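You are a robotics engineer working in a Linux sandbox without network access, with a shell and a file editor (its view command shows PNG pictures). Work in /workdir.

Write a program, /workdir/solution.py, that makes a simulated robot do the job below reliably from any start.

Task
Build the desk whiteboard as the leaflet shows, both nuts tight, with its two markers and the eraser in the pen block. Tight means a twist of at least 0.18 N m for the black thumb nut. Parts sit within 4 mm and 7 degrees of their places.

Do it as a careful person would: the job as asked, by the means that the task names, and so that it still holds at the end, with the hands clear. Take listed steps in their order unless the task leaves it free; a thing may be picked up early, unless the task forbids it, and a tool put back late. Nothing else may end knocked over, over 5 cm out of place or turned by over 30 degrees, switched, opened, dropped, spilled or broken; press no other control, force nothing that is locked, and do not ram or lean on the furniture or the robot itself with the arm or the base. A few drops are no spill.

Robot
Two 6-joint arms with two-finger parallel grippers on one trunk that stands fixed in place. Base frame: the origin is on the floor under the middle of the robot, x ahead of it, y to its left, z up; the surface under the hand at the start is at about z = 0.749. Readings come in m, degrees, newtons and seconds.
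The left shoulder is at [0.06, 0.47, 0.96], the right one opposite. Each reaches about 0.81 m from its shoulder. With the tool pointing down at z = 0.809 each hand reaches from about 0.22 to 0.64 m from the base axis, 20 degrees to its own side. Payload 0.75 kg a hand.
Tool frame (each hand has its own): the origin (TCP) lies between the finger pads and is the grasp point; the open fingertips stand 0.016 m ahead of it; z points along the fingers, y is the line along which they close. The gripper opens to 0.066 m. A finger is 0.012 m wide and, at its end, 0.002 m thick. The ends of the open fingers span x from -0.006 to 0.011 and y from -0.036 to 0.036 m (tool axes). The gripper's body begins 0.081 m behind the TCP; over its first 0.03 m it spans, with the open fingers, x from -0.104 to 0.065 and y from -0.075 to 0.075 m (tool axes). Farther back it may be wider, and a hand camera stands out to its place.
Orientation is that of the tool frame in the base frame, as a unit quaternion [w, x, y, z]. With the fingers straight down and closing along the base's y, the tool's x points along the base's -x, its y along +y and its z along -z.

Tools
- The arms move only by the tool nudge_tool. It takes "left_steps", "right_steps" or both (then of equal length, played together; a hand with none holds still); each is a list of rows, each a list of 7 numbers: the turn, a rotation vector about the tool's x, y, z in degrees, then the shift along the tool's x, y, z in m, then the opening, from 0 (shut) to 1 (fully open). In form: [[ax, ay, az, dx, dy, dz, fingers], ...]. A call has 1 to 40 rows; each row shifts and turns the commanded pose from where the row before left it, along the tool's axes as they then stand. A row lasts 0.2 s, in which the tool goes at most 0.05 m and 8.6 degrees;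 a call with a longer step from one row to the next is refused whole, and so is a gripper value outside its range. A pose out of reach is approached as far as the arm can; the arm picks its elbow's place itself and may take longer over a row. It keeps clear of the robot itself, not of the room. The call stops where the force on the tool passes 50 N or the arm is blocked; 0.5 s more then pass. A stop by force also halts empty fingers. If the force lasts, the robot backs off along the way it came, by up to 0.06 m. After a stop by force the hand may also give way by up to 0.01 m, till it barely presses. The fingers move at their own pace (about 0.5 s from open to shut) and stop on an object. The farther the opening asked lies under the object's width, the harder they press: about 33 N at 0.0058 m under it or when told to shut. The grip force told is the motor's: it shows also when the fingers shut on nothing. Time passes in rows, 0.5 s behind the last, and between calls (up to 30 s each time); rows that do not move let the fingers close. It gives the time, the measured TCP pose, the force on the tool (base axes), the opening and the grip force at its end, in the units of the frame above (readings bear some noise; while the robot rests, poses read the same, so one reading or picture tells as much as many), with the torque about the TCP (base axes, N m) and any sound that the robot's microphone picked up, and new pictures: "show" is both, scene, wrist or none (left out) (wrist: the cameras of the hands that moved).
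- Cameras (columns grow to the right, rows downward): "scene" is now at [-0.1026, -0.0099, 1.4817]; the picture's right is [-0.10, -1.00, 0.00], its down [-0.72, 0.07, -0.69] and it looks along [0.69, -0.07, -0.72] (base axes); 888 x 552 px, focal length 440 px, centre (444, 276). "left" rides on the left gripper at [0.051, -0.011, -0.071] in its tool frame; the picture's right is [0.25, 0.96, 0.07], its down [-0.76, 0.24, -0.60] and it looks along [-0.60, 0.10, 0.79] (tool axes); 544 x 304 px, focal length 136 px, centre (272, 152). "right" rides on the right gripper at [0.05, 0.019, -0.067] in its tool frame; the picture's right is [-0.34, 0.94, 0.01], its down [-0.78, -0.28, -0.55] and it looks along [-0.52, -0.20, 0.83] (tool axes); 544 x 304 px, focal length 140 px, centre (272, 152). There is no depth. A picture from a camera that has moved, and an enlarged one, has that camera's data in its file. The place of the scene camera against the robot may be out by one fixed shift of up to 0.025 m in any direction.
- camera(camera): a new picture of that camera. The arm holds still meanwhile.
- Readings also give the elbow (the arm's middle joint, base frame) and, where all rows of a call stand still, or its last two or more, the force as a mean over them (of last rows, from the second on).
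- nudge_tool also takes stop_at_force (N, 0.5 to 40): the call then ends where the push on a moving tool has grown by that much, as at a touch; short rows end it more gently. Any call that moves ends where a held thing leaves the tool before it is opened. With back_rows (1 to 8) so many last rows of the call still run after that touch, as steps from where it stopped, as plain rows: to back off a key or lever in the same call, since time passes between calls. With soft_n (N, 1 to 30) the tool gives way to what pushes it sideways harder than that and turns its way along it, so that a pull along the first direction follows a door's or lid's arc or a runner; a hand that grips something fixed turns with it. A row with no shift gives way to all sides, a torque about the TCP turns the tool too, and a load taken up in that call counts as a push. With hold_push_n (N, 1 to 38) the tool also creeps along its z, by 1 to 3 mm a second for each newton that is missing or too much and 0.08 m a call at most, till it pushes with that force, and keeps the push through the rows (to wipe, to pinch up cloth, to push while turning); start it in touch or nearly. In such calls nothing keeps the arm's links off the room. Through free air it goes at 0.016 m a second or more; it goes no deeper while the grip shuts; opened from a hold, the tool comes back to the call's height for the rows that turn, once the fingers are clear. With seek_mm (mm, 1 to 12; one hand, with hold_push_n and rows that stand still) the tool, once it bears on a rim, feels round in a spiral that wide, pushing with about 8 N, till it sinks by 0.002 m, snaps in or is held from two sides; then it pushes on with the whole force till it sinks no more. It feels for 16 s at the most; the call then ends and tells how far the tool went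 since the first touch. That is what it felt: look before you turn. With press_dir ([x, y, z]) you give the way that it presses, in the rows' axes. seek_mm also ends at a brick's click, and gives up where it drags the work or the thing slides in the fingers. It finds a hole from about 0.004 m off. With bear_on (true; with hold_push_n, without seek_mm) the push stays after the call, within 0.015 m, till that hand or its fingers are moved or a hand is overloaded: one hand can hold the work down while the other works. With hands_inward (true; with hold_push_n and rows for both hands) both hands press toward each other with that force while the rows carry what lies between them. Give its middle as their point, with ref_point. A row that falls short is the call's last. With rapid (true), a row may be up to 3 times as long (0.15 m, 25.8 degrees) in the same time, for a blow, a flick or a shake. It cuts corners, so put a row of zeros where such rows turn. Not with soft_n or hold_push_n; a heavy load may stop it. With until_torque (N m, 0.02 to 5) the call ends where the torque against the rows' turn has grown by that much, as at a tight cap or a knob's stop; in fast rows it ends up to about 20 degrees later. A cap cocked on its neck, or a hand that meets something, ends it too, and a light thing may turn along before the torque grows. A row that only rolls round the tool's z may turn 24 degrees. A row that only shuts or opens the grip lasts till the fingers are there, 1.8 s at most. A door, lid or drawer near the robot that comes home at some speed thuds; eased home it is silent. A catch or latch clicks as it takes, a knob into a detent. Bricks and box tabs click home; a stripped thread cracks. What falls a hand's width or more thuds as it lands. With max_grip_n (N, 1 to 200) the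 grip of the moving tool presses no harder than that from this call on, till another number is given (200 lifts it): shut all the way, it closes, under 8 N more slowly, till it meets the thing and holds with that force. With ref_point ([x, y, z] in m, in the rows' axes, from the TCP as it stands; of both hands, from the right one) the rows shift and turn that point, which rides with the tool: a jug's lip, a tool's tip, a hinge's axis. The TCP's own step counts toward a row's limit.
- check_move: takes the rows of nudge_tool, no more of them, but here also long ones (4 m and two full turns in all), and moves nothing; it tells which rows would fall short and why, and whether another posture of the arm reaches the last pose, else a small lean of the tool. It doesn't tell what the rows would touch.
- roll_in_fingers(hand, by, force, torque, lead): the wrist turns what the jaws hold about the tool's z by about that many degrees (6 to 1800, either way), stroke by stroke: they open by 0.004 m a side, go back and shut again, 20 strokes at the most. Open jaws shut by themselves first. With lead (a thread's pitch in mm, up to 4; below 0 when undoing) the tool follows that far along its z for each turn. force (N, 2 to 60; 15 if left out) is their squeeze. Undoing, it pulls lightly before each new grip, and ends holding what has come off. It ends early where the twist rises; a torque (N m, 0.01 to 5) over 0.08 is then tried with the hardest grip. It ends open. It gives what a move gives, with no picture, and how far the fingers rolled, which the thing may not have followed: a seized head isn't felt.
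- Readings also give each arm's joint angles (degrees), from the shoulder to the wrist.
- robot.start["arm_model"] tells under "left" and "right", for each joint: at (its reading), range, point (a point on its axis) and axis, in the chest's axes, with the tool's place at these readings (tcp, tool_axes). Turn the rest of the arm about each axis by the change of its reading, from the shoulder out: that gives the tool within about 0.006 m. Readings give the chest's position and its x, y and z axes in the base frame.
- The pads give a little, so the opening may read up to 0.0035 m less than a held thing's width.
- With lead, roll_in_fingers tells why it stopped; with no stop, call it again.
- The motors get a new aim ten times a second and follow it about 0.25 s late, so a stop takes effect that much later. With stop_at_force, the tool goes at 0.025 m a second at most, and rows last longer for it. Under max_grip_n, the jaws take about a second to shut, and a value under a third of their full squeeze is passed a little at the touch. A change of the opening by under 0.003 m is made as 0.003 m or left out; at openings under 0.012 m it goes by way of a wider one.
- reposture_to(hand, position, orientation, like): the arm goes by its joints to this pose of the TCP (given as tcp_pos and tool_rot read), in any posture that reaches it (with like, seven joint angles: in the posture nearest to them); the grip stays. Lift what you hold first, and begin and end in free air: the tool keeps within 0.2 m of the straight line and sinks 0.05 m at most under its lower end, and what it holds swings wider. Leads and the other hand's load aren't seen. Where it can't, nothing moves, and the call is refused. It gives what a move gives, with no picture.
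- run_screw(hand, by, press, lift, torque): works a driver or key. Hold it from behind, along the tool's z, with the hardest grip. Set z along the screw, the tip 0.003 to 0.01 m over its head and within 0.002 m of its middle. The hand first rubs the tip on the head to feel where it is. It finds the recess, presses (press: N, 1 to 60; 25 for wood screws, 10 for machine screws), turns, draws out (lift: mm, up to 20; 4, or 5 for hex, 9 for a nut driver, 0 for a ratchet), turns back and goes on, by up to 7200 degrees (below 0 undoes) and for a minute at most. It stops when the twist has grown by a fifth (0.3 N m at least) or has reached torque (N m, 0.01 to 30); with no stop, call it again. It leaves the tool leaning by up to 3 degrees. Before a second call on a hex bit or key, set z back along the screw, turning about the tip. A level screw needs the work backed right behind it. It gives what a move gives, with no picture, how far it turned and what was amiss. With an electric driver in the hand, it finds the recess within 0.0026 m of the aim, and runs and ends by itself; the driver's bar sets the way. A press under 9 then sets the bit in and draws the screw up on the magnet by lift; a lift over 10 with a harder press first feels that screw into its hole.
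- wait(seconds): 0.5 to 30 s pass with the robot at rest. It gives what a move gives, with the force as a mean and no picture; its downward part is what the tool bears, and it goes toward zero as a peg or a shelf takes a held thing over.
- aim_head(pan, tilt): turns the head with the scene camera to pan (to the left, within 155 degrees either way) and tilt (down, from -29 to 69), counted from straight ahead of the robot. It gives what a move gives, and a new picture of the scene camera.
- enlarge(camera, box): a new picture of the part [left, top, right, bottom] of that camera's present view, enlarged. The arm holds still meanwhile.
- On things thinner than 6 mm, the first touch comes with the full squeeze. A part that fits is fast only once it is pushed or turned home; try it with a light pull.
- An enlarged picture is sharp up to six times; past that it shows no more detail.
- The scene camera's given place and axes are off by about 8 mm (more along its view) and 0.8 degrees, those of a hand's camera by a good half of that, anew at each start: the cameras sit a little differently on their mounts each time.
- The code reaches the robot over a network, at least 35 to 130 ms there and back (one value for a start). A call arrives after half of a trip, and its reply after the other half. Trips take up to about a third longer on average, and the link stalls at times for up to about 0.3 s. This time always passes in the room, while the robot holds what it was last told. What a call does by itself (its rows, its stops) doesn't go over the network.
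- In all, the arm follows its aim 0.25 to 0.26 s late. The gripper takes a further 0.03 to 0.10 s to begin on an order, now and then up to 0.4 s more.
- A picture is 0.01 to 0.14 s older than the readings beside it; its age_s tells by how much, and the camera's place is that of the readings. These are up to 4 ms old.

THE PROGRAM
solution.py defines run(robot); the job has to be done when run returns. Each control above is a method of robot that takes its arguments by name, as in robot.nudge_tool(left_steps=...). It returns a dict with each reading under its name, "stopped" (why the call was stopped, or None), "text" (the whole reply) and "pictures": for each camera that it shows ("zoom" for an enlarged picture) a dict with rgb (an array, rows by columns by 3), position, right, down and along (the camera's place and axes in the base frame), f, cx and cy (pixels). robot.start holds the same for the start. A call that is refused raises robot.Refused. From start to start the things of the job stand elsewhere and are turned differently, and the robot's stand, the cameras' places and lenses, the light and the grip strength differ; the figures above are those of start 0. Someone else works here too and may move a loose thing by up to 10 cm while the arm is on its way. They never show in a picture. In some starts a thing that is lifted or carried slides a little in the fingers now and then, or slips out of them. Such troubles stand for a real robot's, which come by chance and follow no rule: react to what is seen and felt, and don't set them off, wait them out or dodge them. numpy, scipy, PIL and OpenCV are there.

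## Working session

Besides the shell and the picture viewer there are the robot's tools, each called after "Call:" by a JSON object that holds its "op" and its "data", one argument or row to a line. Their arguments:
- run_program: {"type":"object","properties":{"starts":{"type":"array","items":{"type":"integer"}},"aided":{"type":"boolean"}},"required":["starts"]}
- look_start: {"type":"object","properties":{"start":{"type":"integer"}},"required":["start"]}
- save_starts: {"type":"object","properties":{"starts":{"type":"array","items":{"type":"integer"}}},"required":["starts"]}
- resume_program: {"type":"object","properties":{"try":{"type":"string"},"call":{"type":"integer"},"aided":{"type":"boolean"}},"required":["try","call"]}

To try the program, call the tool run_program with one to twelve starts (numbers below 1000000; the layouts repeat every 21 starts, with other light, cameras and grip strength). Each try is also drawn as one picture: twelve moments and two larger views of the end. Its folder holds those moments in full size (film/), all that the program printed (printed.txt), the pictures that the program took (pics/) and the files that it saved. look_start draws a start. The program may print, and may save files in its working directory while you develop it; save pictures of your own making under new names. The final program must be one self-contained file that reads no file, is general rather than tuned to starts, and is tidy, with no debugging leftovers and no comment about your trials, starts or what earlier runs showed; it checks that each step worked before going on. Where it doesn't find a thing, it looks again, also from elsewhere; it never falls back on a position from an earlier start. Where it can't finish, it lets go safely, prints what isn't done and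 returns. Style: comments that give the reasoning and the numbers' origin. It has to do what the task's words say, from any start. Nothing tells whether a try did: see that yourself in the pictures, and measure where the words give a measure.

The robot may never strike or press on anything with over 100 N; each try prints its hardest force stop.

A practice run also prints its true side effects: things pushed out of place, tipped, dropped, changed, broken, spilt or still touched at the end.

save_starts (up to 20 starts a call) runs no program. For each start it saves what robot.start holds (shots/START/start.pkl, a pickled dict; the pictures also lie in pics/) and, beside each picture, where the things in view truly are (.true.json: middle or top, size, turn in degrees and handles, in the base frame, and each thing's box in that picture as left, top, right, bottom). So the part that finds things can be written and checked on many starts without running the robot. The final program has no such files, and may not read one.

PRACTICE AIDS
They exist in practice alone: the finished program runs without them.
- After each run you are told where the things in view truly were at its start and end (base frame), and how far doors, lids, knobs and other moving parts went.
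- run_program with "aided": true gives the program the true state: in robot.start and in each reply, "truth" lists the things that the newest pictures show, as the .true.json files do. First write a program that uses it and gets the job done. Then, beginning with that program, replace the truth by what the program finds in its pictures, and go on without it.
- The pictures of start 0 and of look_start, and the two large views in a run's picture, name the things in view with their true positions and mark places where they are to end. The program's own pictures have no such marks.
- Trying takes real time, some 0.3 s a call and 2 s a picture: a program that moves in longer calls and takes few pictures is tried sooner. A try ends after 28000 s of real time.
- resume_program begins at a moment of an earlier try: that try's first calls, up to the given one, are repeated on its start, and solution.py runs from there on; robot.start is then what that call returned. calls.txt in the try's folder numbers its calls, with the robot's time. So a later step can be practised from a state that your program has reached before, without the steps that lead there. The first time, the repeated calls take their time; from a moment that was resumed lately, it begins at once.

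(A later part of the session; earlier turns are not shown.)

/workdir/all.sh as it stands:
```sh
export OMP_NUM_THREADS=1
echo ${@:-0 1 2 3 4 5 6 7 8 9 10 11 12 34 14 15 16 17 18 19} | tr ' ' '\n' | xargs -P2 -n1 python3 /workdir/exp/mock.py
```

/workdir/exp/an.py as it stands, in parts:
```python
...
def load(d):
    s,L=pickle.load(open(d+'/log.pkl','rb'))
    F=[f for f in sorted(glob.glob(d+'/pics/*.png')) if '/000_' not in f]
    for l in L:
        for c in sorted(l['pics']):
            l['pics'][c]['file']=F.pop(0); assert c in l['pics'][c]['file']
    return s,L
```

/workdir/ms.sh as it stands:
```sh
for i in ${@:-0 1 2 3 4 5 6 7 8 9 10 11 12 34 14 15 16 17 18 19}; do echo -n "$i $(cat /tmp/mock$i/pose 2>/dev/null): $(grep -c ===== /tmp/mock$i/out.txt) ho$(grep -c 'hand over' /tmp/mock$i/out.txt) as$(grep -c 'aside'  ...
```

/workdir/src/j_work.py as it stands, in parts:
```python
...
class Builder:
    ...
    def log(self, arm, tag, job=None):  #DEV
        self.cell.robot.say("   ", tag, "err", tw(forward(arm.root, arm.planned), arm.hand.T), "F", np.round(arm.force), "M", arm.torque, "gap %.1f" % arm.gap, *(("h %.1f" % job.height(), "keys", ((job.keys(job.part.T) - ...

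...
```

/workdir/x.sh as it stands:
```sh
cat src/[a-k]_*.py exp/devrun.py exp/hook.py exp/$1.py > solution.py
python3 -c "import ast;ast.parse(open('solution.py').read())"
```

```bash
cd /workdir; cat src/e_arm.py; cat exp/devrun.py exp/hook.py exp/full.py
```

```text
OPEN = 66.0
FULL, WEAK = 200, 4      # limits of the grip (N): none, and one that lets a part pivot between the fingers
# A joint sags under the arm's weight, and its friction, which grows with that load, holds it behind
# its command. Degrees per N m, degrees, degrees per N m: fitted to commands against readings, they
# tell where the hand comes to rest to about a millimetre.
SAG = np.array([0, 0.14, 0.108, 0.48, 0.33, 4]) * DEG
STICK = np.array([0.12, 0.06, 0.33, 0.13, 0.18, 0.19]) * DEG
RUB = np.array([0, 0.091, 0.02, 0.1, 0, 0]) * DEG


def burden(q):
    """The torque of the arm's weight on each joint (N m), from a lumped mass on each long link and the hand."""
    _, fore, rolled, _, tool = links(np.eye(4), q)
    J, torque = joint_twists(np.eye(4), q), np.zeros(6)
    for kg, point, joints in ((0.8, 0.7 * fore[:3, 3], 2), (0.75, 0.35 * fore[:3, 3] + 0.65 * rolled[:3, 3], 3),
                              (0.9, apply(tool, (-8, 0, -105)), 6)):
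        x, y, _ = point - tool[:3, 3]
        torque[:joints] -= 9.81e-3 * kg * (J[2] + J[3] * y - J[4] * x)[:joints]
    return torque


class Setback(Exception):
    """A step did not work; the caller may try it another way."""


class Stopped(Setback):
    """An arm's move has been cut short."""


class Arm:
    """One arm: its command, its readings and where its hand truly is."""

    def __init__(self, robot, name):
        self.robot, self.name = robot, name
        self.side = 1 if name == "left" else -1
        self.nominal = pose((60, 470 * self.side, 960))
        self.base = self.root = self.nominal      # calibrated shoulder; the same, trimmed for the place at hand
        self.zero = np.zeros(6)                   # true joint angles less the read ones
        self.aim = self.from_readings(robot.start["arm_model"][name]["at"])
        self.wish, self.drive, self.bias = self.aim, np.zeros(6), np.zeros(6)
        self.opening, self.squeeze, self.load, self.lost_track = OPEN, FULL, None, True
        self.nudges = 0                           # calls since the command was last set by the joints
        self.twin = None                          # the other arm
        self.way_out = None                       # a pose in free air, a straight line away from the work at hand
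        self.hand, self.doubt = Body(name + " hand"), spread(10, 4)
        self.note(robot.start)
        data = robot.start["pictures"][name]
        self.mount = inverse(forward(self.nominal, self.aim)) @ camera_pose(data)
        self.camera = Camera(name, data, self.mount, self.hand)

    @property
    def q(self):
        return self.read + self.zero

    @property
    def planned(self):
        return self.wish + self.zero

    @property
    def flip(self):
        return 1 if self.planned[4] > 0 else -1

    def from_readings(self, angles):
        return np.array(angles)[[0, 1, 3, 4, 5, 6]] * np.array([-self.side, 1, 1, -self.side, 1, -self.side]) * DEG

    def to_readings(self, q):
        angles = q / DEG * np.array([-self.side, 1, 1, -self.side, 1, -self.side])
        return np.insert(angles, 2, 0).tolist()

    def note(self, reply):
        # Joints read to 0.1 degrees (1 mm at the hand), the tool's place to 0.1 mm: use both.
        q = self.from_readings(reply[self.name + "_joint angles"])
        w, x, y, z = reply[self.name + "_tool_rot"]
        told = pose(1000 * np.array(reply[self.name + "_tcp_pos"]), Rotation.from_quat([x, y, z, w]).as_matrix())
        J, weight = joint_twists(self.nominal, q), 1 / np.r_[[0.1] * 3, [0.06 * DEG] * 3] ** 2
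        miss = twist_between(forward(self.nominal, q), told)
        self.read = q + np.linalg.solve((J.T * weight) @ J + np.eye(6) / (0.04 * DEG) ** 2, J.T @ (weight * miss))
        self.gap = 1000 * reply[self.name + "_finger_gap"]
        self.force = np.array(reply[self.name + "_ft_force"])
        self.torque = np.array(reply[self.name + "_ft_torque"])
        self.place_hand()

    def place_hand(self):
        self.hand.T = forward(self.root, self.q)

    def trim(self):
        """Take over a hand pose that pictures have corrected, for the moves close by."""
        self.root = self.hand.T @ inverse(forward(self.root, self.q)) @ self.root
        self.doubt = spread(0.6, 0.15)

    def play(self):
        """Covariance of the hand from the waist: its zero error fades as the elbow straightens from 35 degrees."""
        fade = np.clip((40 - self.q[2] / DEG) / 20, 0, 1)
        swing = joint_twists(self.root, self.q)[:, 0] * (0.05 * DEG + 0.7 * fade * abs(self.zero[0]))
        return np.outer(swing, swing)

    def lag(self):
        return norm((self.hand.T - forward(self.root, self.planned))[:3, 3])

    def posture(self, T):
        return backward(self.root, T, self.flip)

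    def send(self, aims):
        """One row of nudge_tool for each aim, or more where a step is too long for one."""
        steps, last = [], self.aim
        for aim in aims:
            step = twist_between(forward(self.nominal, last), forward(self.nominal, aim))
            n = 1 + int(max(norm(step[:3]) / 49, norm(step[3:]) / (8.4 * DEG)))
            steps += [last + (aim - last) * (k + 1) / n for k in range(n)]
            last = aim
        for first in range(0, len(steps), 40):
            path = forward(self.nominal, np.array([self.aim] + steps[first:first + 40]))
            rows = [np.r_[rotation_vector(S[:3, :3]) / DEG, S[:3, 3] / 1000, self.opening / OPEN].tolist()
                    for S in inverse(path[:-1]) @ path[1:]]
            reply = self.robot.nudge_tool(**{self.name + "_steps": rows}, max_grip_n=self.squeeze)
            self.aim, self.nudges = steps[first:first + 40][-1], self.nudges + 1
            if reply["stopped"]:
                self.twin.nudges = math.inf       # a stop also moves its command, to where it has sagged
            if self.squeeze == WEAK and "left the tool" in (reply["stopped"] or ""):
                # Weak fingers are slow and lose touch with a pivoting part at times, which does no harm.
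                self.command(self.aim)
            else:
                self.heed(reply)

    def command(self, aim):
        """Set the command by the joints. Rows only change it, so this is also the way to make it known."""
        T = forward(self.nominal, aim)
        x, y, z, w = Rotation.from_matrix(T[:3, :3]).as_quat().tolist()
        self.lost_track = True      # in case the move is refused
        self.heed(self.robot.reposture_to(hand=self.name, position=(T[:3, 3] / 1000).tolist(),
                                          orientation=[w, x, y, z], like=self.to_readings(aim)))
        self.aim, self.lost_track, self.nudges = aim, False, 0

    def refresh(self):
        """The command strays from the sum of its rows by some hundredths of a degree a call: set it anew at times."""
        if self.nudges > 10:
            self.command(self.aim)

    def command_any(self, postures):
        """Go to the first of these postures that the robot finds a way to."""
        for q in postures:
            try:
                self.command(self.aim_for(q))
                return q
            except self.robot.Refused:
                self.robot.say("    refused", q / DEG)  #DEV
                continue
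        raise Setback(f"the {self.name} wrist does not turn over")

    def heed(self, reply):
        self.note(reply)
        if reply["stopped"]:
            self.aim = self.wish = self.read
            self.lost_track = True
            if self.way_out is None:
                self.way_out = up(back(self.hand.T, 30), 30)
            raise Stopped(f"the {self.name} arm was stopped: {reply['stopped']}")

    def relax(self):
        """Command the posture that the arm has, so that it presses on nothing."""
        self.bias, self.drive, self.wish = np.zeros(6), np.zeros(6), self.read
        self.command(self.aim_for(self.q))

    def aim_for(self, q):
        """The command that brings the joints to q next, against friction and sag."""
        wish = q - self.zero
        self.drive = np.clip(self.drive + (wish - self.wish) / (0.1 * DEG), -1, 1)
        self.wish = wish
        load = burden(wish)
        return wish + (STICK + RUB * np.abs(load)) * self.drive - SAG * load - self.bias

    def follow(self, postures, learn=0.0, opening=None):
        """Go through these postures, one a row, once the fingers have that opening.

        In free air, learn a share of what is missed at the end."""
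        pause, self.opening = ([], self.opening) if opening is None else ([self.aim], opening)
        self.send(pause + [self.aim_for(q) for q in postures])
        self.bias = np.clip(self.bias + learn * (self.read - self.wish), -1.2 * DEG, 1.2 * DEG)

    def leg(self, a, b, pace):
        """Postures along a straight leg in joint space; pace 1 is a row's limit."""
        t = np.linspace(0, 1, 41)
        T = forward(self.root, a + t[:, None] * (b - a))
        step = twist_between(T[:-1], T[1:])
        rows = np.maximum(np.linalg.norm(step[:, :3], axis=1) / 47, np.linalg.norm(step[:, 3:], axis=1) / (8 * DEG))
        rows = np.r_[0, np.cumsum(np.maximum(rows, np.abs(b - a).max() / 40 / (14 * DEG)))]
        return [a + s * (b - a) for s in np.interp(eased(rows[-1] / pace) * rows[-1], rows, t)]

    def line(self, goal, step=8.0, start=None):
        """Postures along a straight line of the tool, at about so many mm a row."""
        start = forward(self.root, self.planned) if start is None else start
        way = twist_between(start, goal)
        rows = max(norm(way[:3]) + 200 * norm(way[3:]), effort(self.posture(goal) - self.posture(start)) / 2) / step
        postures = [self.posture(twisted(start, s * way)) for s in eased(rows)]
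        if np.abs(np.diff([self.posture(start)] + postures, axis=0)).max() > 25 * DEG:
            raise Setback(f"the {self.name} arm can't follow a straight line here")
        return postures

    def arrive(self, goal, onward, good, tries=5):
        """Come to rest at a pose, as if on the way onward from there, till good() holds.

        A short correction only makes the joints stick and jump. So each of them is drawn back a
        little and brought in the same way again, which repeats to about 0.6 mm."""
        q = self.posture(goal)
        run = q - self.posture(shifted(goal, -onward))
        run = np.copysign(np.maximum(np.abs(run), 0.22 * DEG), run)
        for n in range(tries):
            self.follow([q - k * run for k in (0.7, 1, 1, 0.55, 0.2, 0)], 0.35)
            self.robot.say("    arrive", tw(goal, self.hand.T), "bias", self.bias / DEG)  #DEV
            if good():
                return True
        return False

    def travel(self, corners, pace):
        # Rows leave the posture to the arm, which may choose another one where the wrist passes
        # straight (the two rolls then share an axis). That stretch is made by the joints.
        rows = []
        for a, b in zip(corners, corners[1:]):
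            if a[4] * b[4] < 0:
                before, *beyond = (a + np.clip((k * np.sign(b[4]) * DEG - a[4]) / (b[4] - a[4]), 0, 1) * (b - a)
                                   for k in (-12, 12, 18, 9, 25))
                self.follow(rows + self.leg(a, before, pace))
                rows, a = [], self.command_any(beyond)
            rows += self.leg(a, b, pace)
        self.follow(rows, 0.3)

    def grip(self, opening):
        self.opening, self.squeeze = float(np.clip(opening, 0, OPEN)), FULL
        self.send([self.aim] * 2)


def effort(step):
    """How far the busiest joint alone would move the fingers in this step.

    The joints trail their commands by different times. So where they work against each other, the
    fingers stray from their way by up to a quarter of a row's effort."""
    return (np.abs(step) * LEVER * (1, 1, 1, 1, 1, 0.7)).max(-1)


def gently(postures):
    """The way through these postures, from the first one, in rows with an effort of 15 mm."""
    rows = np.r_[0, np.cumsum(effort(np.diff(postures, axis=0)))] / 15
    return np.column_stack([np.interp(eased(rows[-1]) * rows[-1], rows, joint) for joint in postures.T])


def eased(rows):
    """Shares of a way for about that many rows at full speed, with a soft start and end."""
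    n = int(math.ceil(rows + 1.2))
    speed = np.minimum(1, np.minimum(np.arange(n) + 1, n - np.arange(n)) / 2.5)
    return np.cumsum(speed) / speed.sum()

import pickle,time,os,json,sys,traceback,glob
np.set_printoptions(precision=2,suppress=True,linewidth=200)
def draw(fit,pic,k=1,gamma=0.7):
    im=np.clip(255*(pic.rgb[...,::-1]/255.)**gamma,0,255).astype(np.uint8);im=cv2.resize(im,None,fx=k,fy=k,interpolation=cv2.INTER_CUBIC)
    for p in (fit.probes if fit else []):
        if p.picture is pic:
            for uv,a in zip(p.uv,p.agreement()):
                cv2.circle(im,tuple(int(x) for x in np.rint(((uv+.5)*k-.5)*8)),8,(0,255,0) if a>.5 else (0,200,255) if a>.2 else (0,0,255),-1,cv2.LINE_AA,3)
    return im
def tw(A,B): return twist_between(A,B)*[1,1,1,1/DEG,1/DEG,1/DEG]
class Logged:
    def __init__(s,robot):
        s._r=robot;s.start=robot.start;s.Refused=robot.Refused;s.log=[];s.tag='';s.extra={};s.out=open('out.txt','w');s.t=0;s.truth=[];s.t0=time.time();s.base=0;s.cell=None
        os.makedirs('fit',exist_ok=True)
    def say(s,*a):
        print('[%d t%.0f w%.0f c%.0f]'%(s.base+len(s.log),s.t,time.time()-s.t0,time.process_time()),*a,file=s.out);s.out.flush()
    def fitlog(s,tag,fit,pics,text='',big=False):
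        if fit: s.say('  fit',tag,'sup %.2f %d'%fit.support(),text)
        if big: return cv2.imwrite('fit/%04d_%s.jpg'%(s.base+len(s.log),tag),draw(fit,pics[0]))
        ims=[draw(fit,p) for p in pics];ims=[cv2.resize(i,(700,int(700*i.shape[0]/i.shape[1])),interpolation=cv2.INTER_AREA if i.shape[1]>700 else cv2.INTER_CUBIC) for i in ims]
        G=np.zeros((436*((len(ims)+1)//2),1400 if len(ims)>1 else 700,3),np.uint8)
        for k,i in enumerate(ims): G[k//2*436:k//2*436+min(436,i.shape[0]),k%2*700:k%2*700+700]=i[:436]
        cv2.imwrite('fit/%04d_%s.jpg'%(s.base+len(s.log),tag.replace(' ','_')),G,[cv2.IMWRITE_JPEG_QUALITY,85])
    def __getattr__(s,name):
        f=getattr(s._r,name)
        def call(**k):
            t0=time.time();r=f(**k);s.t=r.get('t',s.t);s.last=r
            s.log.append(dict(n=s.base+len(s.log)+1,name=name,tag=s.tag,args=k,extra=dict(s.extra),r={a:b for a,b in r.items() if a!='pictures'},dt=time.time()-t0,pics={c:{a:b for a,b in p.items() if a!='rgb'} for c,p in r.get('pictures',{}).items()}))
            if r.get('truth'): s.truth=r['truth']
            odd=[l for l in r['text'].split('\n') if l and not l.startswith(('t:','left_','right_','chest','head pan','left joints','right joints','taken')) and 'of its own' not in l]
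            if odd: s.say('  !!',name,odd)
            return r
        return call
    def save(s): pickle.dump(({a:({c:{x:y for x,y in p.items() if x!='rgb'} for c,p in b.items()} if a=='pictures' else b) for a,b in s.start.items()},s.log),open('log.pkl','wb'))
    def checkpoint(s,cell,tag):
        class P(pickle.Pickler):
            def persistent_id(_,o):
                if o is s: return 'robot'
                n=getattr(o,'__name__',None) if callable(o) else None
                if isinstance(n,str) and globals().get(n) is o and getattr(o,'__module__',None)==Body.__module__: return n
        P(open('state_%s_%d.pkl'%(tag.replace(' ','_'),s.base+len(s.log)),'wb')).dump(cell);s.save()
    def restore(s,path):
        class U(pickle.Unpickler):
            def persistent_load(_,n): return s if n=='robot' else globals()[n]
        s.base=int(path.split('_')[-1][:-4]);return U(open(path,'rb')).load()
KIND={'grooved post':'post','cross rail':'rail','cork strip':'cork','white panel':'panel','top bar':'bar','yellow sign':'sign','pen block':'block','slim blue marker':'marker','slim red marker':'marker','green eraser':'eraser','black thumb nut':'nut'}
def true_pose(t):
    return pose([t['centre'][0]*1e3,t['centre'][1]*1e3,t['foot_top_z'][0]*1e3],rz((t['yaw']+(-90 if 'post' in t['name'] else 90))*DEG))
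def cheat(cell,T):
    f=[t for t in T if 'foot' in t['name']][0];sc=[t for t in T if 'framing' in t['name']][0]['size'][0]/.76
    E=cell.eye.T;cell.rescale(sc);cell.board.T=true_pose(f);cell.eye.T=E
    for t in T:
        if t['name'] in KIND and t['tilt']<2:
            k=KIND[t['name']];p=Part(t['name'].replace('slim ','') if k=='marker' else k,globals()[k+'_shape'],sc,cell.board);p.T=true_pose(t);p.found=True;cell.parts.append(p)
MERITS=[];real_run=globals().get('run')
def run(robot):
    R=Logged(robot);g=globals();g['print']=lambda *a,**k:(__builtins__['print'] if isinstance(__builtins__,dict) else __builtins__.print)(*a,**{'file':R.out,**k})
    try: main(R)
    except Exception as e: R.say('CRASH',repr(e),' < '.join('%s:%d'%(f.name,f.lineno) for f in traceback.extract_tb(e.__traceback__)[::-1]))
    R.say('END');R.save()
def resume(R,pattern,only=None):
    b=R.restore(glob.glob('/workdir/runs/'+pattern)[0])
    if not b.done: b.persist(b.clear_the_back)
    for name in [n for n in STEPS if n not in b.done][:only]:
        R.say('=====',name);b.persist(lambda:b.step(name));R.checkpoint(b,name)
_made=made
def made(recipe,scale):
    s=_made(recipe,scale);s.key=(recipe.__name__,float(scale));return s
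_pinit=Picture.__init__
def _pi(self,data,camera): _pinit(self,data,camera);self.meta={a:b for a,b in data.items() if a!='rgb'}
Picture.__init__=_pi
_SH={}
def _dump(R,obj,path):
    class P(pickle.Pickler):
        def persistent_id(_,o):
            if o is R: return 'robot'
            if isinstance(o,Shape) and hasattr(o,'key'): return o.key
            n=getattr(o,'__name__',None) if callable(o) else None
            if isinstance(n,str) and globals().get(n) is o and getattr(o,'__module__',None)==Body.__module__: return n
    P(open(path,'wb')).dump(obj)
def _load(R,path):
    class U(pickle.Unpickler):
        def persistent_load(_,n):
            if isinstance(n,tuple):
                if n not in _SH: _SH[n]=made(globals()[n[0]],n[1])
                return _SH[n]
            return R if n=='robot' else globals()[n]
    return U(open(path,'rb')).load()
def _cp(s,b,tag): _dump(s,b,'state_%s_%d.pkl'%(tag.replace(' ','_'),s.base+len(s.log)));s.save()
def _rs(s,path): s.base=int(path.split('_')[-1][:-4]);return _load(s,path)
Logged.checkpoint=_cp;Logged.restore=_rs
_survey0=Cell.survey;_still0=Cell.still_pictures;_ARGS=[None]
def _survey1(self,priors,views,mishap=None):
    _ARGS[0]=(priors,mishap)
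    try: return _survey0(self,priors,views,mishap)
    finally: _ARGS[0]=None
def _still1(self,views):
    pics=_still0(self,views);R=self.robot
    if isinstance(R,Logged):
        os.makedirs('case',exist_ok=True);_dump(R,(self,_ARGS[0],[(p.camera,p.meta) for p in pics]),'case/%04d_%s.pkl'%(R.base+len(R.log),R.tag if _ARGS[0] else 'inspect'))
    return pics
Cell.survey=_survey1;Cell.still_pictures=_still1
_ga=Logged.__getattr__
def _ga1(s,name):
    f=_ga(s,name)
    def call(**k):
        r=f(**k)
        for c in sorted(r.get('pictures',{})): r['pictures'][c]['k']=s.__dict__.setdefault('np',0);s.np+=1
        return r
    return call
Logged.__getattr__=_ga1
def main(R): real_run(R)
```

```bash
cd /workdir; cat exp/dropt.py | cut -c1-220; python3 - <<'E'
import pickle
s0,L0=pickle.load(open('data/col/62/log.pkl','rb'))
pickle.dump((s0,L0[:80]),open('/tmp/l62.pkl','wb'))
E
ls -la data/col/62 | head; 
```

```text
class Dropper(Builder):
    def bring(self,plan):
        cell,part=self.cell,plan.part;R=cell.robot
        if isinstance(plan.job,RestJob): return super().bring(plan)
        if not self.holder(part): self.take(plan)
        arm=self.holder(part);R.say('  GOT',part.name)
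        onward=plan.onward(arm,inverse(part.local),arm.gap,True)
        if self.round==2 and part.name=='panel':
            if onward[0]<np.inf:
                self.hand_over(plan,arm,*onward[1:]);arm=arm.twin;R.say('  PASSED')
        # drop: part upright somewhere near its holder
        for n in range(3000):
            if part.name=='cork': P=cell.board.T@pose((RANDOM.uniform(-20,30),RANDOM.uniform(-50,0),60),rz(RANDOM.uniform(-3.2,3.2)))
            else: P=cell.board.T@pose((RANDOM.uniform(-110,-50),RANDOM.uniform(-335,-260+n/6)*cell.scale,RANDOM.uniform(50,130)),rz(90*DEG+RANDOM.normal()*(.2+n/500))@ry(RANDOM.normal()*.15))
            T=P@plan.grips.turns@inverse(part.local)
            c,q=rate(arm,np.stack([T,T],1),20,plan.fixed,least=20)
            if c.min()<8 and clearance(placed(P,part.shape.hulls),plan.fixed)[0]>15: break
        cell.park(arm.twin);cell.go(arm,q[c.argmin()]);R.say('  DROP',np.rint(apply(inverse(cell.board.T),part.middle)))
        self.lose_load(arm);arm.grip(30);cell.park(arm)
    def settled(self,job): return True
def main(R):
    cell=Cell(R);b=Dropper(cell);b.persist(lambda:get_bearings(cell),3);R.checkpoint(b,'cal')
    global RANDOM
    RANDOM=np.random.default_rng(int(abs(R.start['left_tcp_pos'][0])*1e4))
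    for n in ('left post','right post'):
        p=Part('post',post_shape,cell.scale,cell.foot);j=PostJob(cell,p,[cell.foot],STEPS[n][3]);p.T=j.seat(0);b.done[n]=j
    b.round=0
    b.persist(lambda:b.step('cork'))
    for b.round in range(4):
        R.say('=====','panel',b.round)
        try: b.persist(lambda:b.step('panel'),4)
        except Setback: break
        R.checkpoint(b,'drop%d'%b.round)
total 1044
drwxr-xr-x  2 agent agent    4096 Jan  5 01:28 .
drwxr-xr-x 23 agent agent    4096 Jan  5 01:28 ..
-rw-r--r--  1 agent agent 1060783 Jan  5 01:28 log.pkl
```

```bash
cd /workdir; cat src/f_cell.py
```

```text
# ----------------------------------------------------------------------------
# The cell: arms, cameras and parts in one model. All that rests on the desk,
# and the scene camera too, is placed against the framing board (its frame is
# that of the foot at its place); the calibration says where that is for the arms.
# ----------------------------------------------------------------------------
class Calibration:
    """Board pose, scale and each arm's errors, from where the cameras saw themselves against the board."""

    # Per arm: the joints' zeros, the camera on its bracket and the shoulder's place.
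    ARM = np.r_[np.array([1.2, 0.5, 0.4, 3, 1.5, 3]) * DEG, [4] * 3, [0.4 * DEG] * 3, [1.5] * 3]
    # Board place, yaw and scale come first; the task gives the desk's height to 1 cm.
    DOUBT = np.r_[300, 300, 10, 0.5, 0.05, ARM, ARM]
    UNMODELLED = spread(0.45, 0.13)

    def __init__(self, cell, told_eye):
        self.cell, self.told_eye, self.sights = cell, told_eye, []
        self.begin = np.r_[cell.board.T[:2, 3], 749 + BOARD, heading(cell.board.T), 0.97, np.zeros(30)]
        self.x = self.begin.copy()
        self.solve()

    def of_arm(self, x, arm):
        part = x[5:20] if arm.side > 0 else x[20:]
        return part[:6], twisted(arm.mount, part[6:12]), shifted(arm.nominal, part[12:])

    def misses(self, x, sights):
        def in_room(T):
            return pose(x[:3], rz(x[3])) @ poses(T[..., :3, 3] * x[4], T[..., :3, :3])

        out = np.zeros((len(sights) + 1, 6))
        out[-1] = twist_between(in_room(self.unscaled(self.cell.eye.T)), self.told_eye)
        for arm in self.cell.arms:
            own = [k for k, sight in enumerate(sights) if sight[0] is arm]
            if own:
                zero, mount, base = self.of_arm(x, arm)
                seen = in_room(np.array([sights[k][2] for k in own])) @ inverse(mount)
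                out[own] = twist_between(seen, forward(base, np.array([sights[k][1] for k in own]) + zero))
        return out

    def slopes(self, sights):
        here = self.misses(self.x, sights)
        steps = 1e-4 * self.DOUBT
        return here, np.stack([self.misses(self.x + step, sights) - here for step in np.diag(steps)], -1) / steps

    def unscaled(self, T):
        local = inverse(self.cell.board.T) @ T
        return pose(local[:3, 3] / self.cell.scale, local[:3, :3])

    def sight(self, arm, cov):
        return arm, arm.read, self.unscaled(arm.camera.T), np.linalg.inv(cov + self.UNMODELLED)

    def solve(self):
        # The scene camera's told place: 8 mm and 0.8 degrees off, and shifted by up to 25 mm.
        weights = np.array([s[3] for s in self.sights] + [np.linalg.inv(spread(15, 0.8))])
        for n in range(7):
            miss, J = self.slopes(self.sights)
            # A picture that was matched wrongly must not count: weigh down what stays far off.
            size = np.einsum("ni,nij,nj->n", miss, weights, miss)
            W = weights / (1 + size / (20 * 10 ** max(0, 4 - n)))[:, None, None]
            self.cov = np.linalg.inv(np.einsum("nia,nib->ab", J, W @ J) + np.diag(self.DOUBT ** -2.0))
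            self.x -= self.cov @ (np.einsum("nia,nij,nj->a", J, W, miss) + (self.x - self.begin) / self.DOUBT ** 2)
        self.cell.board.T = pose(self.x[:3], rz(self.x[3]))
        self.cell.rescale(self.x[4])
        for arm in self.cell.arms:
            arm.zero, arm.camera.local, arm.base = self.of_arm(self.x.copy(), arm)
            arm.root = arm.base
            arm.place_hand()

    def carry(self, shift):
        """The board has been pushed: against it, all that the cameras saw before has moved by this."""
        change = self.unscaled(shift @ self.cell.board.T)
        self.sights = [(arm, q, change @ T, weight) for arm, q, T, weight in self.sights]
        self.solve()

    def doubt(self, arm):
        """Covariance of that hand's pose against the board."""
        J = self.slopes([self.sight(arm, 0)])[1][0]
        return J @ self.cov @ J.T + self.UNMODELLED


def sliding(mm, degrees):
    return spread([mm, mm, 0.02], [0.01, 0.01, degrees])


def leaning_down(most, count):
    """Random attitudes of a tool that points down to within so many degrees."""
    turns = RANDOM.uniform(-math.pi, math.pi, (2, count))
    return about(2, turns[0]) @ about(1, RANDOM.uniform(180 - most, 180, count) * DEG) @ about(2, turns[1])


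def put_back(places):
    for body, local in places.items():
        body.local = local


def block_of(hulls):
    shape = Shape()
    shape.boxes = np.column_stack([hulls, np.zeros(len(hulls))])
    return shape.done()


class Cell:
    LINK_SHAPES = [block_of(hulls) for hulls in ARM_HULLS]
    DECK = Body("deck", block_of(TRUNK[:3]))

    def __init__(self, robot):
        self.robot, self.scale = robot, 0.97
        self.arms = [Arm(robot, "left"), Arm(robot, "right")]
        self.arms[1].twin, self.arms[0].twin = self.arms
        self.board = Part("framing board", board_shape, self.scale)
        self.foot = Part("foot", foot_shape, self.scale, self.board)
        data = robot.start["pictures"]["scene"]
        self.eye = Camera("scene", data, camera_pose(data), self.board)
        self.parts, self.calibration = [], None

    def things(self):
        return [self.foot, self.board] + [p for p in self.parts if p.found]

    def resting(self):
        return [b for b in self.things() if self.board in b.chain()]

    def landmarks(self):
        return [b for b in self.resting() if not b.sways]

    def rescale(self, scale):
        for body in self.parts + [self.eye]:
            if self.board in body.chain():
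                body.local = pose(body.local[:3, 3] * scale / self.scale, body.local[:3, :3])
        for body in self.parts + [self.foot, self.board]:
            body.shape = made(body.recipe, scale)
        self.scale = scale

    def spot(self, x, y, z):
        return apply(self.board.T, self.scale * np.stack([x, y, z], -1))

    # Seeing.

    def occluders(self):
        robot = []
        for arm in self.arms:
            *frames, tool = links(arm.root, arm.q)
            robot += [Body("link", shape, T, margin=4) for shape, T in zip(self.LINK_SHAPES, frames)]
            camera = np.r_[apply(arm.camera.local, -14 * EZ), 12, 12, 12]
            robot.append(Body("hand", block_of(np.vstack([fingers(arm.gap), PALM[:3], camera])), None, arm.hand, 0.5))
        return self.things() + robot + [self.DECK]

    def snap(self, camera, points=None, most=6.0, border=12):
        """A picture, enlarged at most so many times, that just takes in these points."""
        lens = camera.lens
        if points is not None:
            uv = np.clip(lens.project(np.reshape(points, (-1, 3)))[0], 0, lens.size)
            zoom = min(most, (lens.size / (np.ptp(uv, axis=0) + 2 * border)).min())
            if zoom > 1.15:
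                half = lens.size / zoom / 2
                middle = np.clip((uv.min(0) + uv.max(0)) / 2, half, lens.size - half)
                reply = self.robot.enlarge(camera=camera.name, box=np.r_[middle - half, middle + half].tolist())
                return Picture(reply["pictures"]["zoom"], camera)
        return Picture(self.robot.camera(camera=camera.name)["pictures"][camera.name], camera)

    def read_arms(self):
        """Read both arms anew; tells how far a hand has moved since its last reading."""
        before, reply = [arm.hand.T for arm in self.arms], self.robot.wait(seconds=0.5)
        for arm in self.arms:
            arm.note(reply)
        return max(norm((T - arm.hand.T)[:3, 3]) for T, arm in zip(before, self.arms))

    def still_pictures(self, views):
        # A joint that sticks may give way by millimetres seconds later; the pictures then don't belong together.
        for _ in range(3):
            pictures = [self.snap(*view) for view in views]
            if self.read_arms() < 0.5:
                break
            self.robot.say("    crept")  #DEV
        return pictures

    def sight(self, arm):
        """Find the hand against the things on the desk, and let the calibration learn from it."""
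        doubt = 2 * self.calibration.doubt(arm) + spread(1, 0.3)
        pictures, things, others = [self.snap(arm.camera)], self.landmarks(), self.occluders()
        fit = Fit(pictures, things, others, {arm.hand: doubt}, tries=60 if doubt[0, 0] > 30 else 12, spacing=6)
        if fit.support()[1] > 60:
            points = np.vstack([p.points for p in fit.probes])
            nearest = np.argsort(np.linalg.norm(points - arm.camera.T[:3, 3], axis=1))[:len(points) // 2]
            pictures.append(self.snap(arm.camera, np.median(points[nearest], axis=0), 1.8))
            fit = Fit(pictures, things, others, {arm.hand: spread(2, 0.5)}, tries=4, spacing=7)
            good = fit.support()[0] > 0.52
            self.robot.fitlog("sight", fit, pictures, str(twist_between(forward(arm.root, arm.q), arm.hand.T) * [1, 1, 1, 57, 57, 57]))  #DEV
            if good:
                self.calibration.sights.append(self.calibration.sight(arm, 4 * fit.cov))
                self.calibration.solve()
                return True
        arm.place_hand()
        return False

    def follow_board(self, picture):
        """The board is heavier, but loose as well. The scene camera stays put, so it tells of a shift."""
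        before, others = self.eye.T, self.occluders()
        still = Fit([picture], [self.board], others, {}, tries=1, spacing=6)
        moved = Fit([picture], [self.board], others, {self.eye: doubt_about(self.eye, self.board.T, sliding(8, 1.5))}, spacing=6)
        if moved.support()[0] > still.support()[0] + 0.06:
            self.robot.say("  BOARD MOVED", tw(self.eye.T @ inverse(before) @ self.board.T, self.board.T), still.support(), moved.support())  #DEV
            self.calibration.carry(self.eye.T @ inverse(before))
        else:
            self.eye.T = before

    def survey(self, priors, views, mishap=None):
        """Measure the bodies in priors in new pictures, and the hands that see or hold them as well.

        mishap ({body: covariance}) is a rare, bigger move; it is believed where it fits clearly better."""
        pictures, others = self.still_pictures(views), self.occluders()
        involved = {node for body in [*priors, *(p.camera for p in pictures)] for node in body.chain()}
        arms = [arm for arm in self.arms if arm.hand in involved]
        seen = [*priors, *(b for b in self.landmarks() if b not in priors)]
        priors = {**priors, **{arm.hand: arm.doubt + arm.play() for arm in arms}}
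        before = {node: node.local for node in priors}
        fit = Fit(pictures, seen, others, priors, tries=10, spacing=7)
        if mishap:
            usual = {node: node.local for node in priors}
            put_back(before)
            rare = Fit(pictures, seen, others, {**priors, **mishap}, tries=24, spacing=7)
            body = list(mishap)[0]; self.robot.say("    usual %.2f %d rare %.2f %d" % (*fit.support(body), *rare.support(body)), "merit %.1f %.1f" % (fit.merit(), rare.merit()), tw(usual[body], body.local))  #DEV
            if rare.merit() > fit.merit() + 5:
                fit = rare
            else:
                put_back(usual)
        self.robot.fitlog("survey " + self.robot.tag, Fit(pictures, self.things(), others, {}, tries=1), pictures, " ".join("%s %.2f %d" % (b.name, *fit.support(b)) for b in priors if b.shape) + "".join(" trim" + str(tw(forward(a.base, a.q), a.hand.T)) for a in arms))  #DEV
        for arm in arms:
            arm.trim()
        return fit

    # Moving.

    def obstacles(self, arm=None, without=()):
        """All that stands in an arm's way; with arm None, the other arm is left out."""
        sets = [placed(np.eye(4), TRUNK)]
        if self.board.found:
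            sets += [boxes_of([b for b in self.resting() if b not in without]), placed(self.board.T, surroundings(self.scale))]
            sets += [placed(T, part.shape.hulls) for part in self.parts if part not in without for T in part.haunts]
        else:
            sets.append(placed(np.eye(4), spans((200, 1200, -1200, 1200, 0, 1000))))      # no part stands higher
        if arm:
            other = arm.twin
            sets.append(arm_boxes(other.root, other.q, other.gap, other.load if other.load not in without else None, 4))
        return joined(sets)

    def go(self, arm, goal, margin=28.0, pace=0.85):
        """Free travel to a posture. Close to its ends the way may be as narrow as they are."""
        if arm.lost_track:
            arm.relax()
        elif arm.lag() > 14:
            arm.lost_track = True
            raise Setback(f"the {arm.name} hand is caught on something")
        arm.refresh()
        arm.root, arm.way_out = arm.base, None
        arm.place_hand()
        start, fixed = arm.planned, self.obstacles(arm)
        gap = arm.gap if arm.load else max(arm.gap, arm.opening)

        def room(q):
            return clearance(arm_boxes(arm.root, q, gap, arm.load), fixed, margin + 1)

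        ends = np.array([start, goal])
        narrow = np.minimum(room(ends) - 1.5, 0.4 * margin)
        least = min(0, slack(ends).min() - 1)

        def free(a, b):
            q = a + np.linspace(0, 1, int(np.abs(b - a) @ LEVER / 22) + 2)[:, None] * (b - a)
            away = np.linalg.norm((q[:, None] - ends) * LEVER, axis=2)
            need = np.minimum(margin, (narrow + 0.15 * away).min(1))
            return (slack(q).min() >= least and (room(q[::4]) >= need[::4]).all() and (room(q) >= need).all()
                    and own_room(q, arm.load).min() > 0)

        def exits(q):
            T = forward(arm.root, q)
            return [backward(arm.root, up(back(T, a), b), np.sign(q[4])) for a, b in ((50, 0), (0, 70), (50, 90), (30, 200))]

        while not (corners := route(start, goal, free, exits)):
            margin, narrow = 0.65 * margin, np.minimum(narrow, 0.26 * margin)
            if margin < 10:
                raise Setback(f"the {arm.name} arm has no free way")
        arm.bias = arm.bias * math.exp(-norm((goal - start) * LEVER) / 400)
        arm.travel(corners, pace * (0.7 if arm.load else 1))
        arm.way_out = forward(arm.root, goal)
        if self.calibration:
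            arm.doubt = 3 * self.calibration.doubt(arm) + spread(0.5, 0.1)

    def park(self, arm):
        # Out to its side, where it hides nothing from the scene camera and leaves the desk to the other arm.
        q = np.array([12 * arm.side, -20, 100, 0, 75, 0]) * DEG
        if arm.flip < 0:
            q[3:5] = math.copysign(150 * DEG, arm.planned[3]), -q[4]
        q[5] = np.clip(arm.planned[5], -2.5, 2.5)
        if norm((q - arm.planned) * LEVER) > 60:
            self.go(arm, q)

    def viewpoints(self, arm, targets, distances, margin, count=400):
        """Random postures from which the hand's camera looks down on one of the targets."""
        target = np.reshape(targets, (-1, 3))[RANDOM.integers(np.size(targets) // 3, size=count)]
        R = leaning_down(85, count)
        # The fingers fill the bottom of the picture, so the target is put a little over its middle.
        sight = R @ arm.mount[:3, :3] @ unit(np.array([0, -0.3, 1]))
        T = poses(target - RANDOM.uniform(*distances, (count, 1)) * sight - R @ arm.mount[:3, 3], R)
        q = np.vstack([backward(arm.base, T[sight[:, 2] < -0.6], flip) for flip in SIDES])
        q = q[ease(q) > 5]
        q = q[own_room(q) > 5]
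        return q[clearance(arm_boxes(arm.base, q, OPEN, arm.load), self.obstacles(arm), margin + 1) > margin]

    def tour(self, arm):
        """Look at the board from postures that differ widely, till the arm's errors are known."""
        targets = [self.spot(x, arm.side * y, 0) for x in (-110, -50, 10) for y in (-20, 80, 180, 260)]
        been, good = [], sum(sight[0] is arm for sight in self.calibration.sights)
        for _ in range(18):
            margin = 35 + 45 / (1 + good) ** 2
            q = self.viewpoints(arm, targets, (170, 280), margin, 900)
            way = np.abs(q - arm.planned).max(1) + 0.5 * (q[:, 4] * arm.flip < 0)
            news = np.linalg.norm((q[:, None] - np.array(been)) * [2, 2, 1.5, 0.8, 1, 0.6], axis=2).min(1) if been else 0
            been.append(q[np.argmax(np.minimum(news, 2.2) - 0.5 * way)])
            self.go(arm, been[-1], margin - 5)
            good += self.sight(arm)
            if good >= 10:
                return self.park(arm)
        raise Setback(f"the {arm.name} hand's camera does not make out the board")
```

```bash
cd /workdir; cp /tmp/l62.pkl data/col/62/log.pkl; ls runs | tail -12; grep -n '^\[1[01][0-9] ' runs/039_start125/out.txt | cut -c1-200 | head -30; sh x.sh full; (time sh all.sh 20) 2>&1 | tail -3; sh ms.sh 20; grep 'plan\|=====' /tmp/mock20/out.txt | cut -c1-150
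```

```text
038_start133
038_start140
039_start125
039_start42
039_start43
039_start44
039_start45
039_start46
039_start47
039_start48
039_start49
039_start50
44:[103 t157 w209 c39]     crept
45:[107 t159 w212 c40]   fit survey take sup 0.77 1043 cork 0.73 205 trim[ 0.34 -0.3   0.67  0.19 -0.15 -0.09]
46:[107 t159 w212 c40]     moved [ 0.05 -0.03 -0.15  0.19  0.12 -0.01] least 0.71
47:[108 t161 w213 c40]     near err [ 0.01 -0.31  0.34 -0.12  0.17  0.22] F [3. 1. 4.] M [-0.16  0.29  0.  ] gap 20.7
48:[109 t162 w214 c40]     at err [-0.06  0.14 -0.64  0.02  0.15  0.07] F [3. 1. 4.] M [-0.21  0.26  0.  ] gap 20.7
49:[110 t164 w216 c40]     shut on 5.9 err [-0.22  0.14 -1.08  0.11  0.2   0.1 ] F [6. 4. 6.] M [-0.26  0.29  0.01] gap 4.8
50:[111 t166 w218 c40]     lifted err [-0.34 -0.35 -0.92  0.19 -0.2   0.07] F [ 4.  2. -7.] M [ 0.14 -0.3   0.02] gap 4.8
51:[114 t167 w222 c40]     usual 0.74 140 rare 0.74 140 merit 37.3 37.0 [-0.24 -0.06  0.21  0.03 -0.02 -0.01]
52:[114 t167 w222 c40]   fit survey held sup 0.78 758 cork 0.74 140 trim[ 0.38 -0.02  0.76  0.2  -0.13 -0.06]
53:[114 t167 w222 c40]     slid [-0.26  0.12  0.03 -0.03 -0.16 -0.04] least 0.70
54:[114 t167 w222 c40]   GOT cork
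55:[116 t185 w251 c46]   DROP [-429. -497. 1016.]
56:[117 t186 w252 c46]   !! nudge_tool ['heard: thud']
57:[118 t192 w255 c46] ===== panel 0
real	0m40.860s
user	0m38.313s
sys	0m1.450s
20 : 14 ho7 as1 sw 64/30 48/45 c40] | [7 t12 w1 c1] ===== left post
[9 t16 w2 c2]   plan post direct 1.8 take 0.8 build [0.9 inf] best 1.8 left [ -0.     0.   107.97] z [ 0.71  0.   -0.71] y [-0.  1.  0.] span 18
[9 t16 w2 c2]   plan post direct 1.8 take 0.8 build [0.9 inf] best 1.8 left [ -0.     0.   107.97] z [ 0.71  0.   -0.71] y [-0.  1.  0.] span 18
[30 t54 w2 c2] ===== right post
[32 t58 w3 c3]   plan post direct inf take 0.9 build [inf 1.3] best 9.5 left [  0.     0.   107.97] z [ 0.87 -0.   -0.5 ] y [ 0. -1.  0.] span 18
[32 t58 w3 c4]   plan post direct inf take 0.9 build [inf 1.3] best 9.6 left [  0.     0.   107.97] z [ 0.87 -0.   -0.5 ] y [ 0. -1.  0.] span 18
[67 t124 w4 c4] ===== lower rail
[69 t128 w11 c11]   plan rail direct inf take 4.3 build [3.37 5.25] best 15.7 left [ 0.   19.63  6.87] z [ 0.   -0.26 -0.97] y [-1. -0. -0.] span 14
[69 t128 w13 c13]   plan rail direct inf take 4.3 build [3.37 5.25] best 15.7 left [-0.   19.63  6.87] z [-0.   -0.26 -0.97] y [-1.  0.  0.] span 14
[110 t211 w14 c14] ===== cork
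[112 t215 w17 c17]   plan cork direct inf take 2.5 build [3.65 5.82] best 13.6 right [-0.   49.08 23.56] z [ 0.  0. -1.] y [-1.  0.  0.] span 6
[112 t215 w17 c17]   plan cork direct inf take 2.5 build [3.65 5.82] best 13.6 right [-0.   49.08 23.56] z [ 0.  0. -1.] y [-1.  0.  0.] span 6
[153 t300 w18 c18] ===== upper rail
[155 t303 w23 c23]   plan rail direct inf take 0.8 build [3.04 4.22] best 12.0 left [ -0.   -19.63   6.87] z [ 0.    0.26 -0.97] y [-1.  0. -0.] span 
[155 t303 w26 c26]   plan rail direct inf take 0.8 build [3.04 4.22] best 11.9 left [ -0.   -19.63   6.87] z [ 0.    0.26 -0.97] y [-1.  0. -0.] span 
[198 t397 w27 c26] ===== panel
[200 t401 w28 c27]   plan panel direct inf take 0.7 build [6.7 inf] best 13.2 right [ 0.   -0.   92.27] z [ 0.    0.26 -0.97] y [-1.  0. -0.] span 6
[200 t401 w28 c27]   plan panel direct inf take 0.7 build [6.7 inf] best 13.2 right [ 0.   -0.   92.27] z [ 0.    0.26 -0.97] y [-1.  0. -0.] span 6
[238 t472 w28 c28] ===== bar
[240 t475 w29 c28]   plan bar direct 17.7 take 1.0 build [5.28 8.92] best 17.7 left [  0.   -71.31   7.39] z [ 0.    0.87 -0.5 ] y [-1.  0. -0.] span 
[240 t475 w29 c28]   plan bar direct 17.7 take 1.0 build [5.28 8.92] best 17.7 left [  0.   -71.31   7.39] z [ 0.    0.87 -0.5 ] y [-1.  0. -0.] span 
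[264 t516 w29 c29] ===== sign
[267 t522 w30 c30]   plan sign direct inf take 4.9 build [5.14  inf] best 17.4 right [ 0.   -0.   22.58] z [ 1. -0.  0.] y [ 0. -0.  1.] span 26
[267 t522 w31 c30]   plan sign direct inf take 4.9 build [5.14  inf] best 17.4 right [ 0.   -0.   22.58] z [ 1. -0.  0.] y [ 0. -0.  1.] span 26
[300 t583 w31 c31] ===== left nut
[303 t588 w32 c31]   plan nut direct inf take 1.3 build [1.03  inf] best inf
[303 t588 w33 c32]   plan nut direct 4.0 take 1.3 build [2.32 2.55] best 4.0 right [ 0.    0.   10.31] z [ 0.18 -0.18 -0.97] y [0.71 0.71 0.  ] span 2
[324 t624 w33 c33]   plan nut direct 4.2 take 2.3 build [1.03  inf] best 4.2 left [ 0.   -0.   10.31] z [-0.43 -0.25 -0.87] y [ 0.5  -0.87 -0.  ] span
[324 t624 w33 c33]   plan nut direct 4.2 take 2.3 build [1.03  inf] best 4.2 left [ 0.   -0.   10.31] z [-0.43 -0.25 -0.87] y [ 0.5  -0.87 -0.  ] span
[359 t698 w34 c33] ===== right nut
[361 t701 w34 c34]   plan nut direct 5.0 take 1.3 build [5.51 1.32] best 5.0 right [-0.    0.   10.31] z [-0.68 -0.18 -0.71] y [ 0.26 -0.97 -0.  ] spa
[361 t701 w34 c34]   plan nut direct 5.0 take 1.3 build [5.51 1.32] best 5.0 right [-0.    0.   10.31] z [-0.68 -0.18 -0.71] y [ 0.26 -0.97 -0.  ] spa
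[396 t780 w35 c34] ===== block
[398 t785 w35 c35]   plan block direct inf take 0.9 build [4.75 5.48] best 12.2 left [ 0.    0.   17.67] z [ 0.  0. -1.] y [-1.  0.  0.] span 35
[398 t785 w36 c35]   plan block direct inf take 0.9 build [4.75 5.48] best 12.2 left [ 0.    0.   17.67] z [ 0.  0. -1.] y [-1.  0.  0.] span 35
[432 t848 w36 c36] ===== eraser
[434 t852 w36 c36]   plan eraser direct 13.5 take 0.9 build [9.52 9.81] best 13.5 left [-0.    0.   21.59] z [-0.71  0.   -0.71] y [-0. -1.  0.] span 
[434 t852 w37 c36]   plan eraser direct 13.5 take 0.9 build [9.52 9.81] best 13.5 left [-0.    0.   21.59] z [-0.71  0.   -0.71] y [-0. -1.  0.] span 
[456 t896 w37 c36] ===== blue marker
[458 t900 w38 c37]   plan blue marker direct 1.8 take 0.8 build [0.99 2.09] best 1.8 left [-0.    0.   76.56] z [-0.   -0.5  -0.87] y [ 1. -0.  0.] sp
[458 t900 w38 c38]   plan blue marker direct 1.8 take 0.8 build [0.99 2.09] best 1.8 left [-0.    0.   76.56] z [-0.   -0.5  -0.87] y [ 1. -0.  0.] sp
[479 t935 w39 c38] ===== red marker
[481 t938 w39 c39]   plan red marker direct 4.1 take 0.8 build [2.95 1.55] best 4.1 left [ 0.   -0.   76.56] z [ 0.25 -0.43 -0.87] y [0.87 0.5  0.  ] 
[481 t938 w40 c39]   plan red marker direct 4.1 take 0.8 build [2.95 1.55] best 4.1 left [ 0.   -0.   76.56] z [ 0.25 -0.43 -0.87] y [0.87 0.5  0.  ] 
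```

```bash
cd /workdir; for f in runs/0{25,26,27,28,29,30,31,32,33,34,35,36,37,38}_*/out.txt; do awk -v f=$f '/=====/{st=$6" "$7; ho=0;n=0} /hand over/{ho++} /lifted/{n++} /SETBACK.*(left the tool|slipped)/{print substr(f,6,12), st, "ho="ho, "takes="n, $1,$2, $6,$7,$8,$9,$10,$11,$12,$13,$14,$15,$16}' $f 2>/dev/null; done | cut -c1-170
```

```text
026_start88/ left nut ho=0 takes=1 [807 t1129 the left arm was stopped: stopped in row 36 (left hand):
026_start88/ left nut ho=0 takes=1 [862 t1259 the left arm was stopped: stopped in row 38 (left hand):
026_start88/ left nut ho=0 takes=1 [887 t1304 the left arm was stopped: stopped in row 24 (left hand):
026_start88/ left nut ho=0 takes=1 [918 t1395 the left arm was stopped: stopped in row 22 (left hand):
026_start89/ panel  ho=1 takes=1 [644 t820 the left arm was stopped: stopped in row 4 (left hand):
031_start101 cork  ho=1 takes=1 [485 t688 the left arm was stopped: stopped in row 5 (left hand):
032_start87/ left nut ho=0 takes=1 [977 t1411 the left arm was stopped: stopped in row 8 (left hand):
034_start102 block  ho=1 takes=1 [1293 t1916 the left arm was stopped: stopped in row 7 (left hand):
035_start96/ bar  ho=0 takes=0 [635 t809 the left arm was stopped: stopped in row 7 (left hand):
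037_start119 cork  ho=0 takes=0 [352 t507 the right arm was stopped: stopped in row 7 (right hand):
037_start124 left nut ho=0 takes=2 [1374 t2413 the left arm was stopped: stopped in row 36 (left hand):
037_start124 left nut ho=0 takes=2 [1425 t2548 the left arm was stopped: stopped in row 30 (left hand):
038_start125 panel  ho=1 takes=1 [532 t690 the right arm was stopped: stopped in row 6 (right hand):
```

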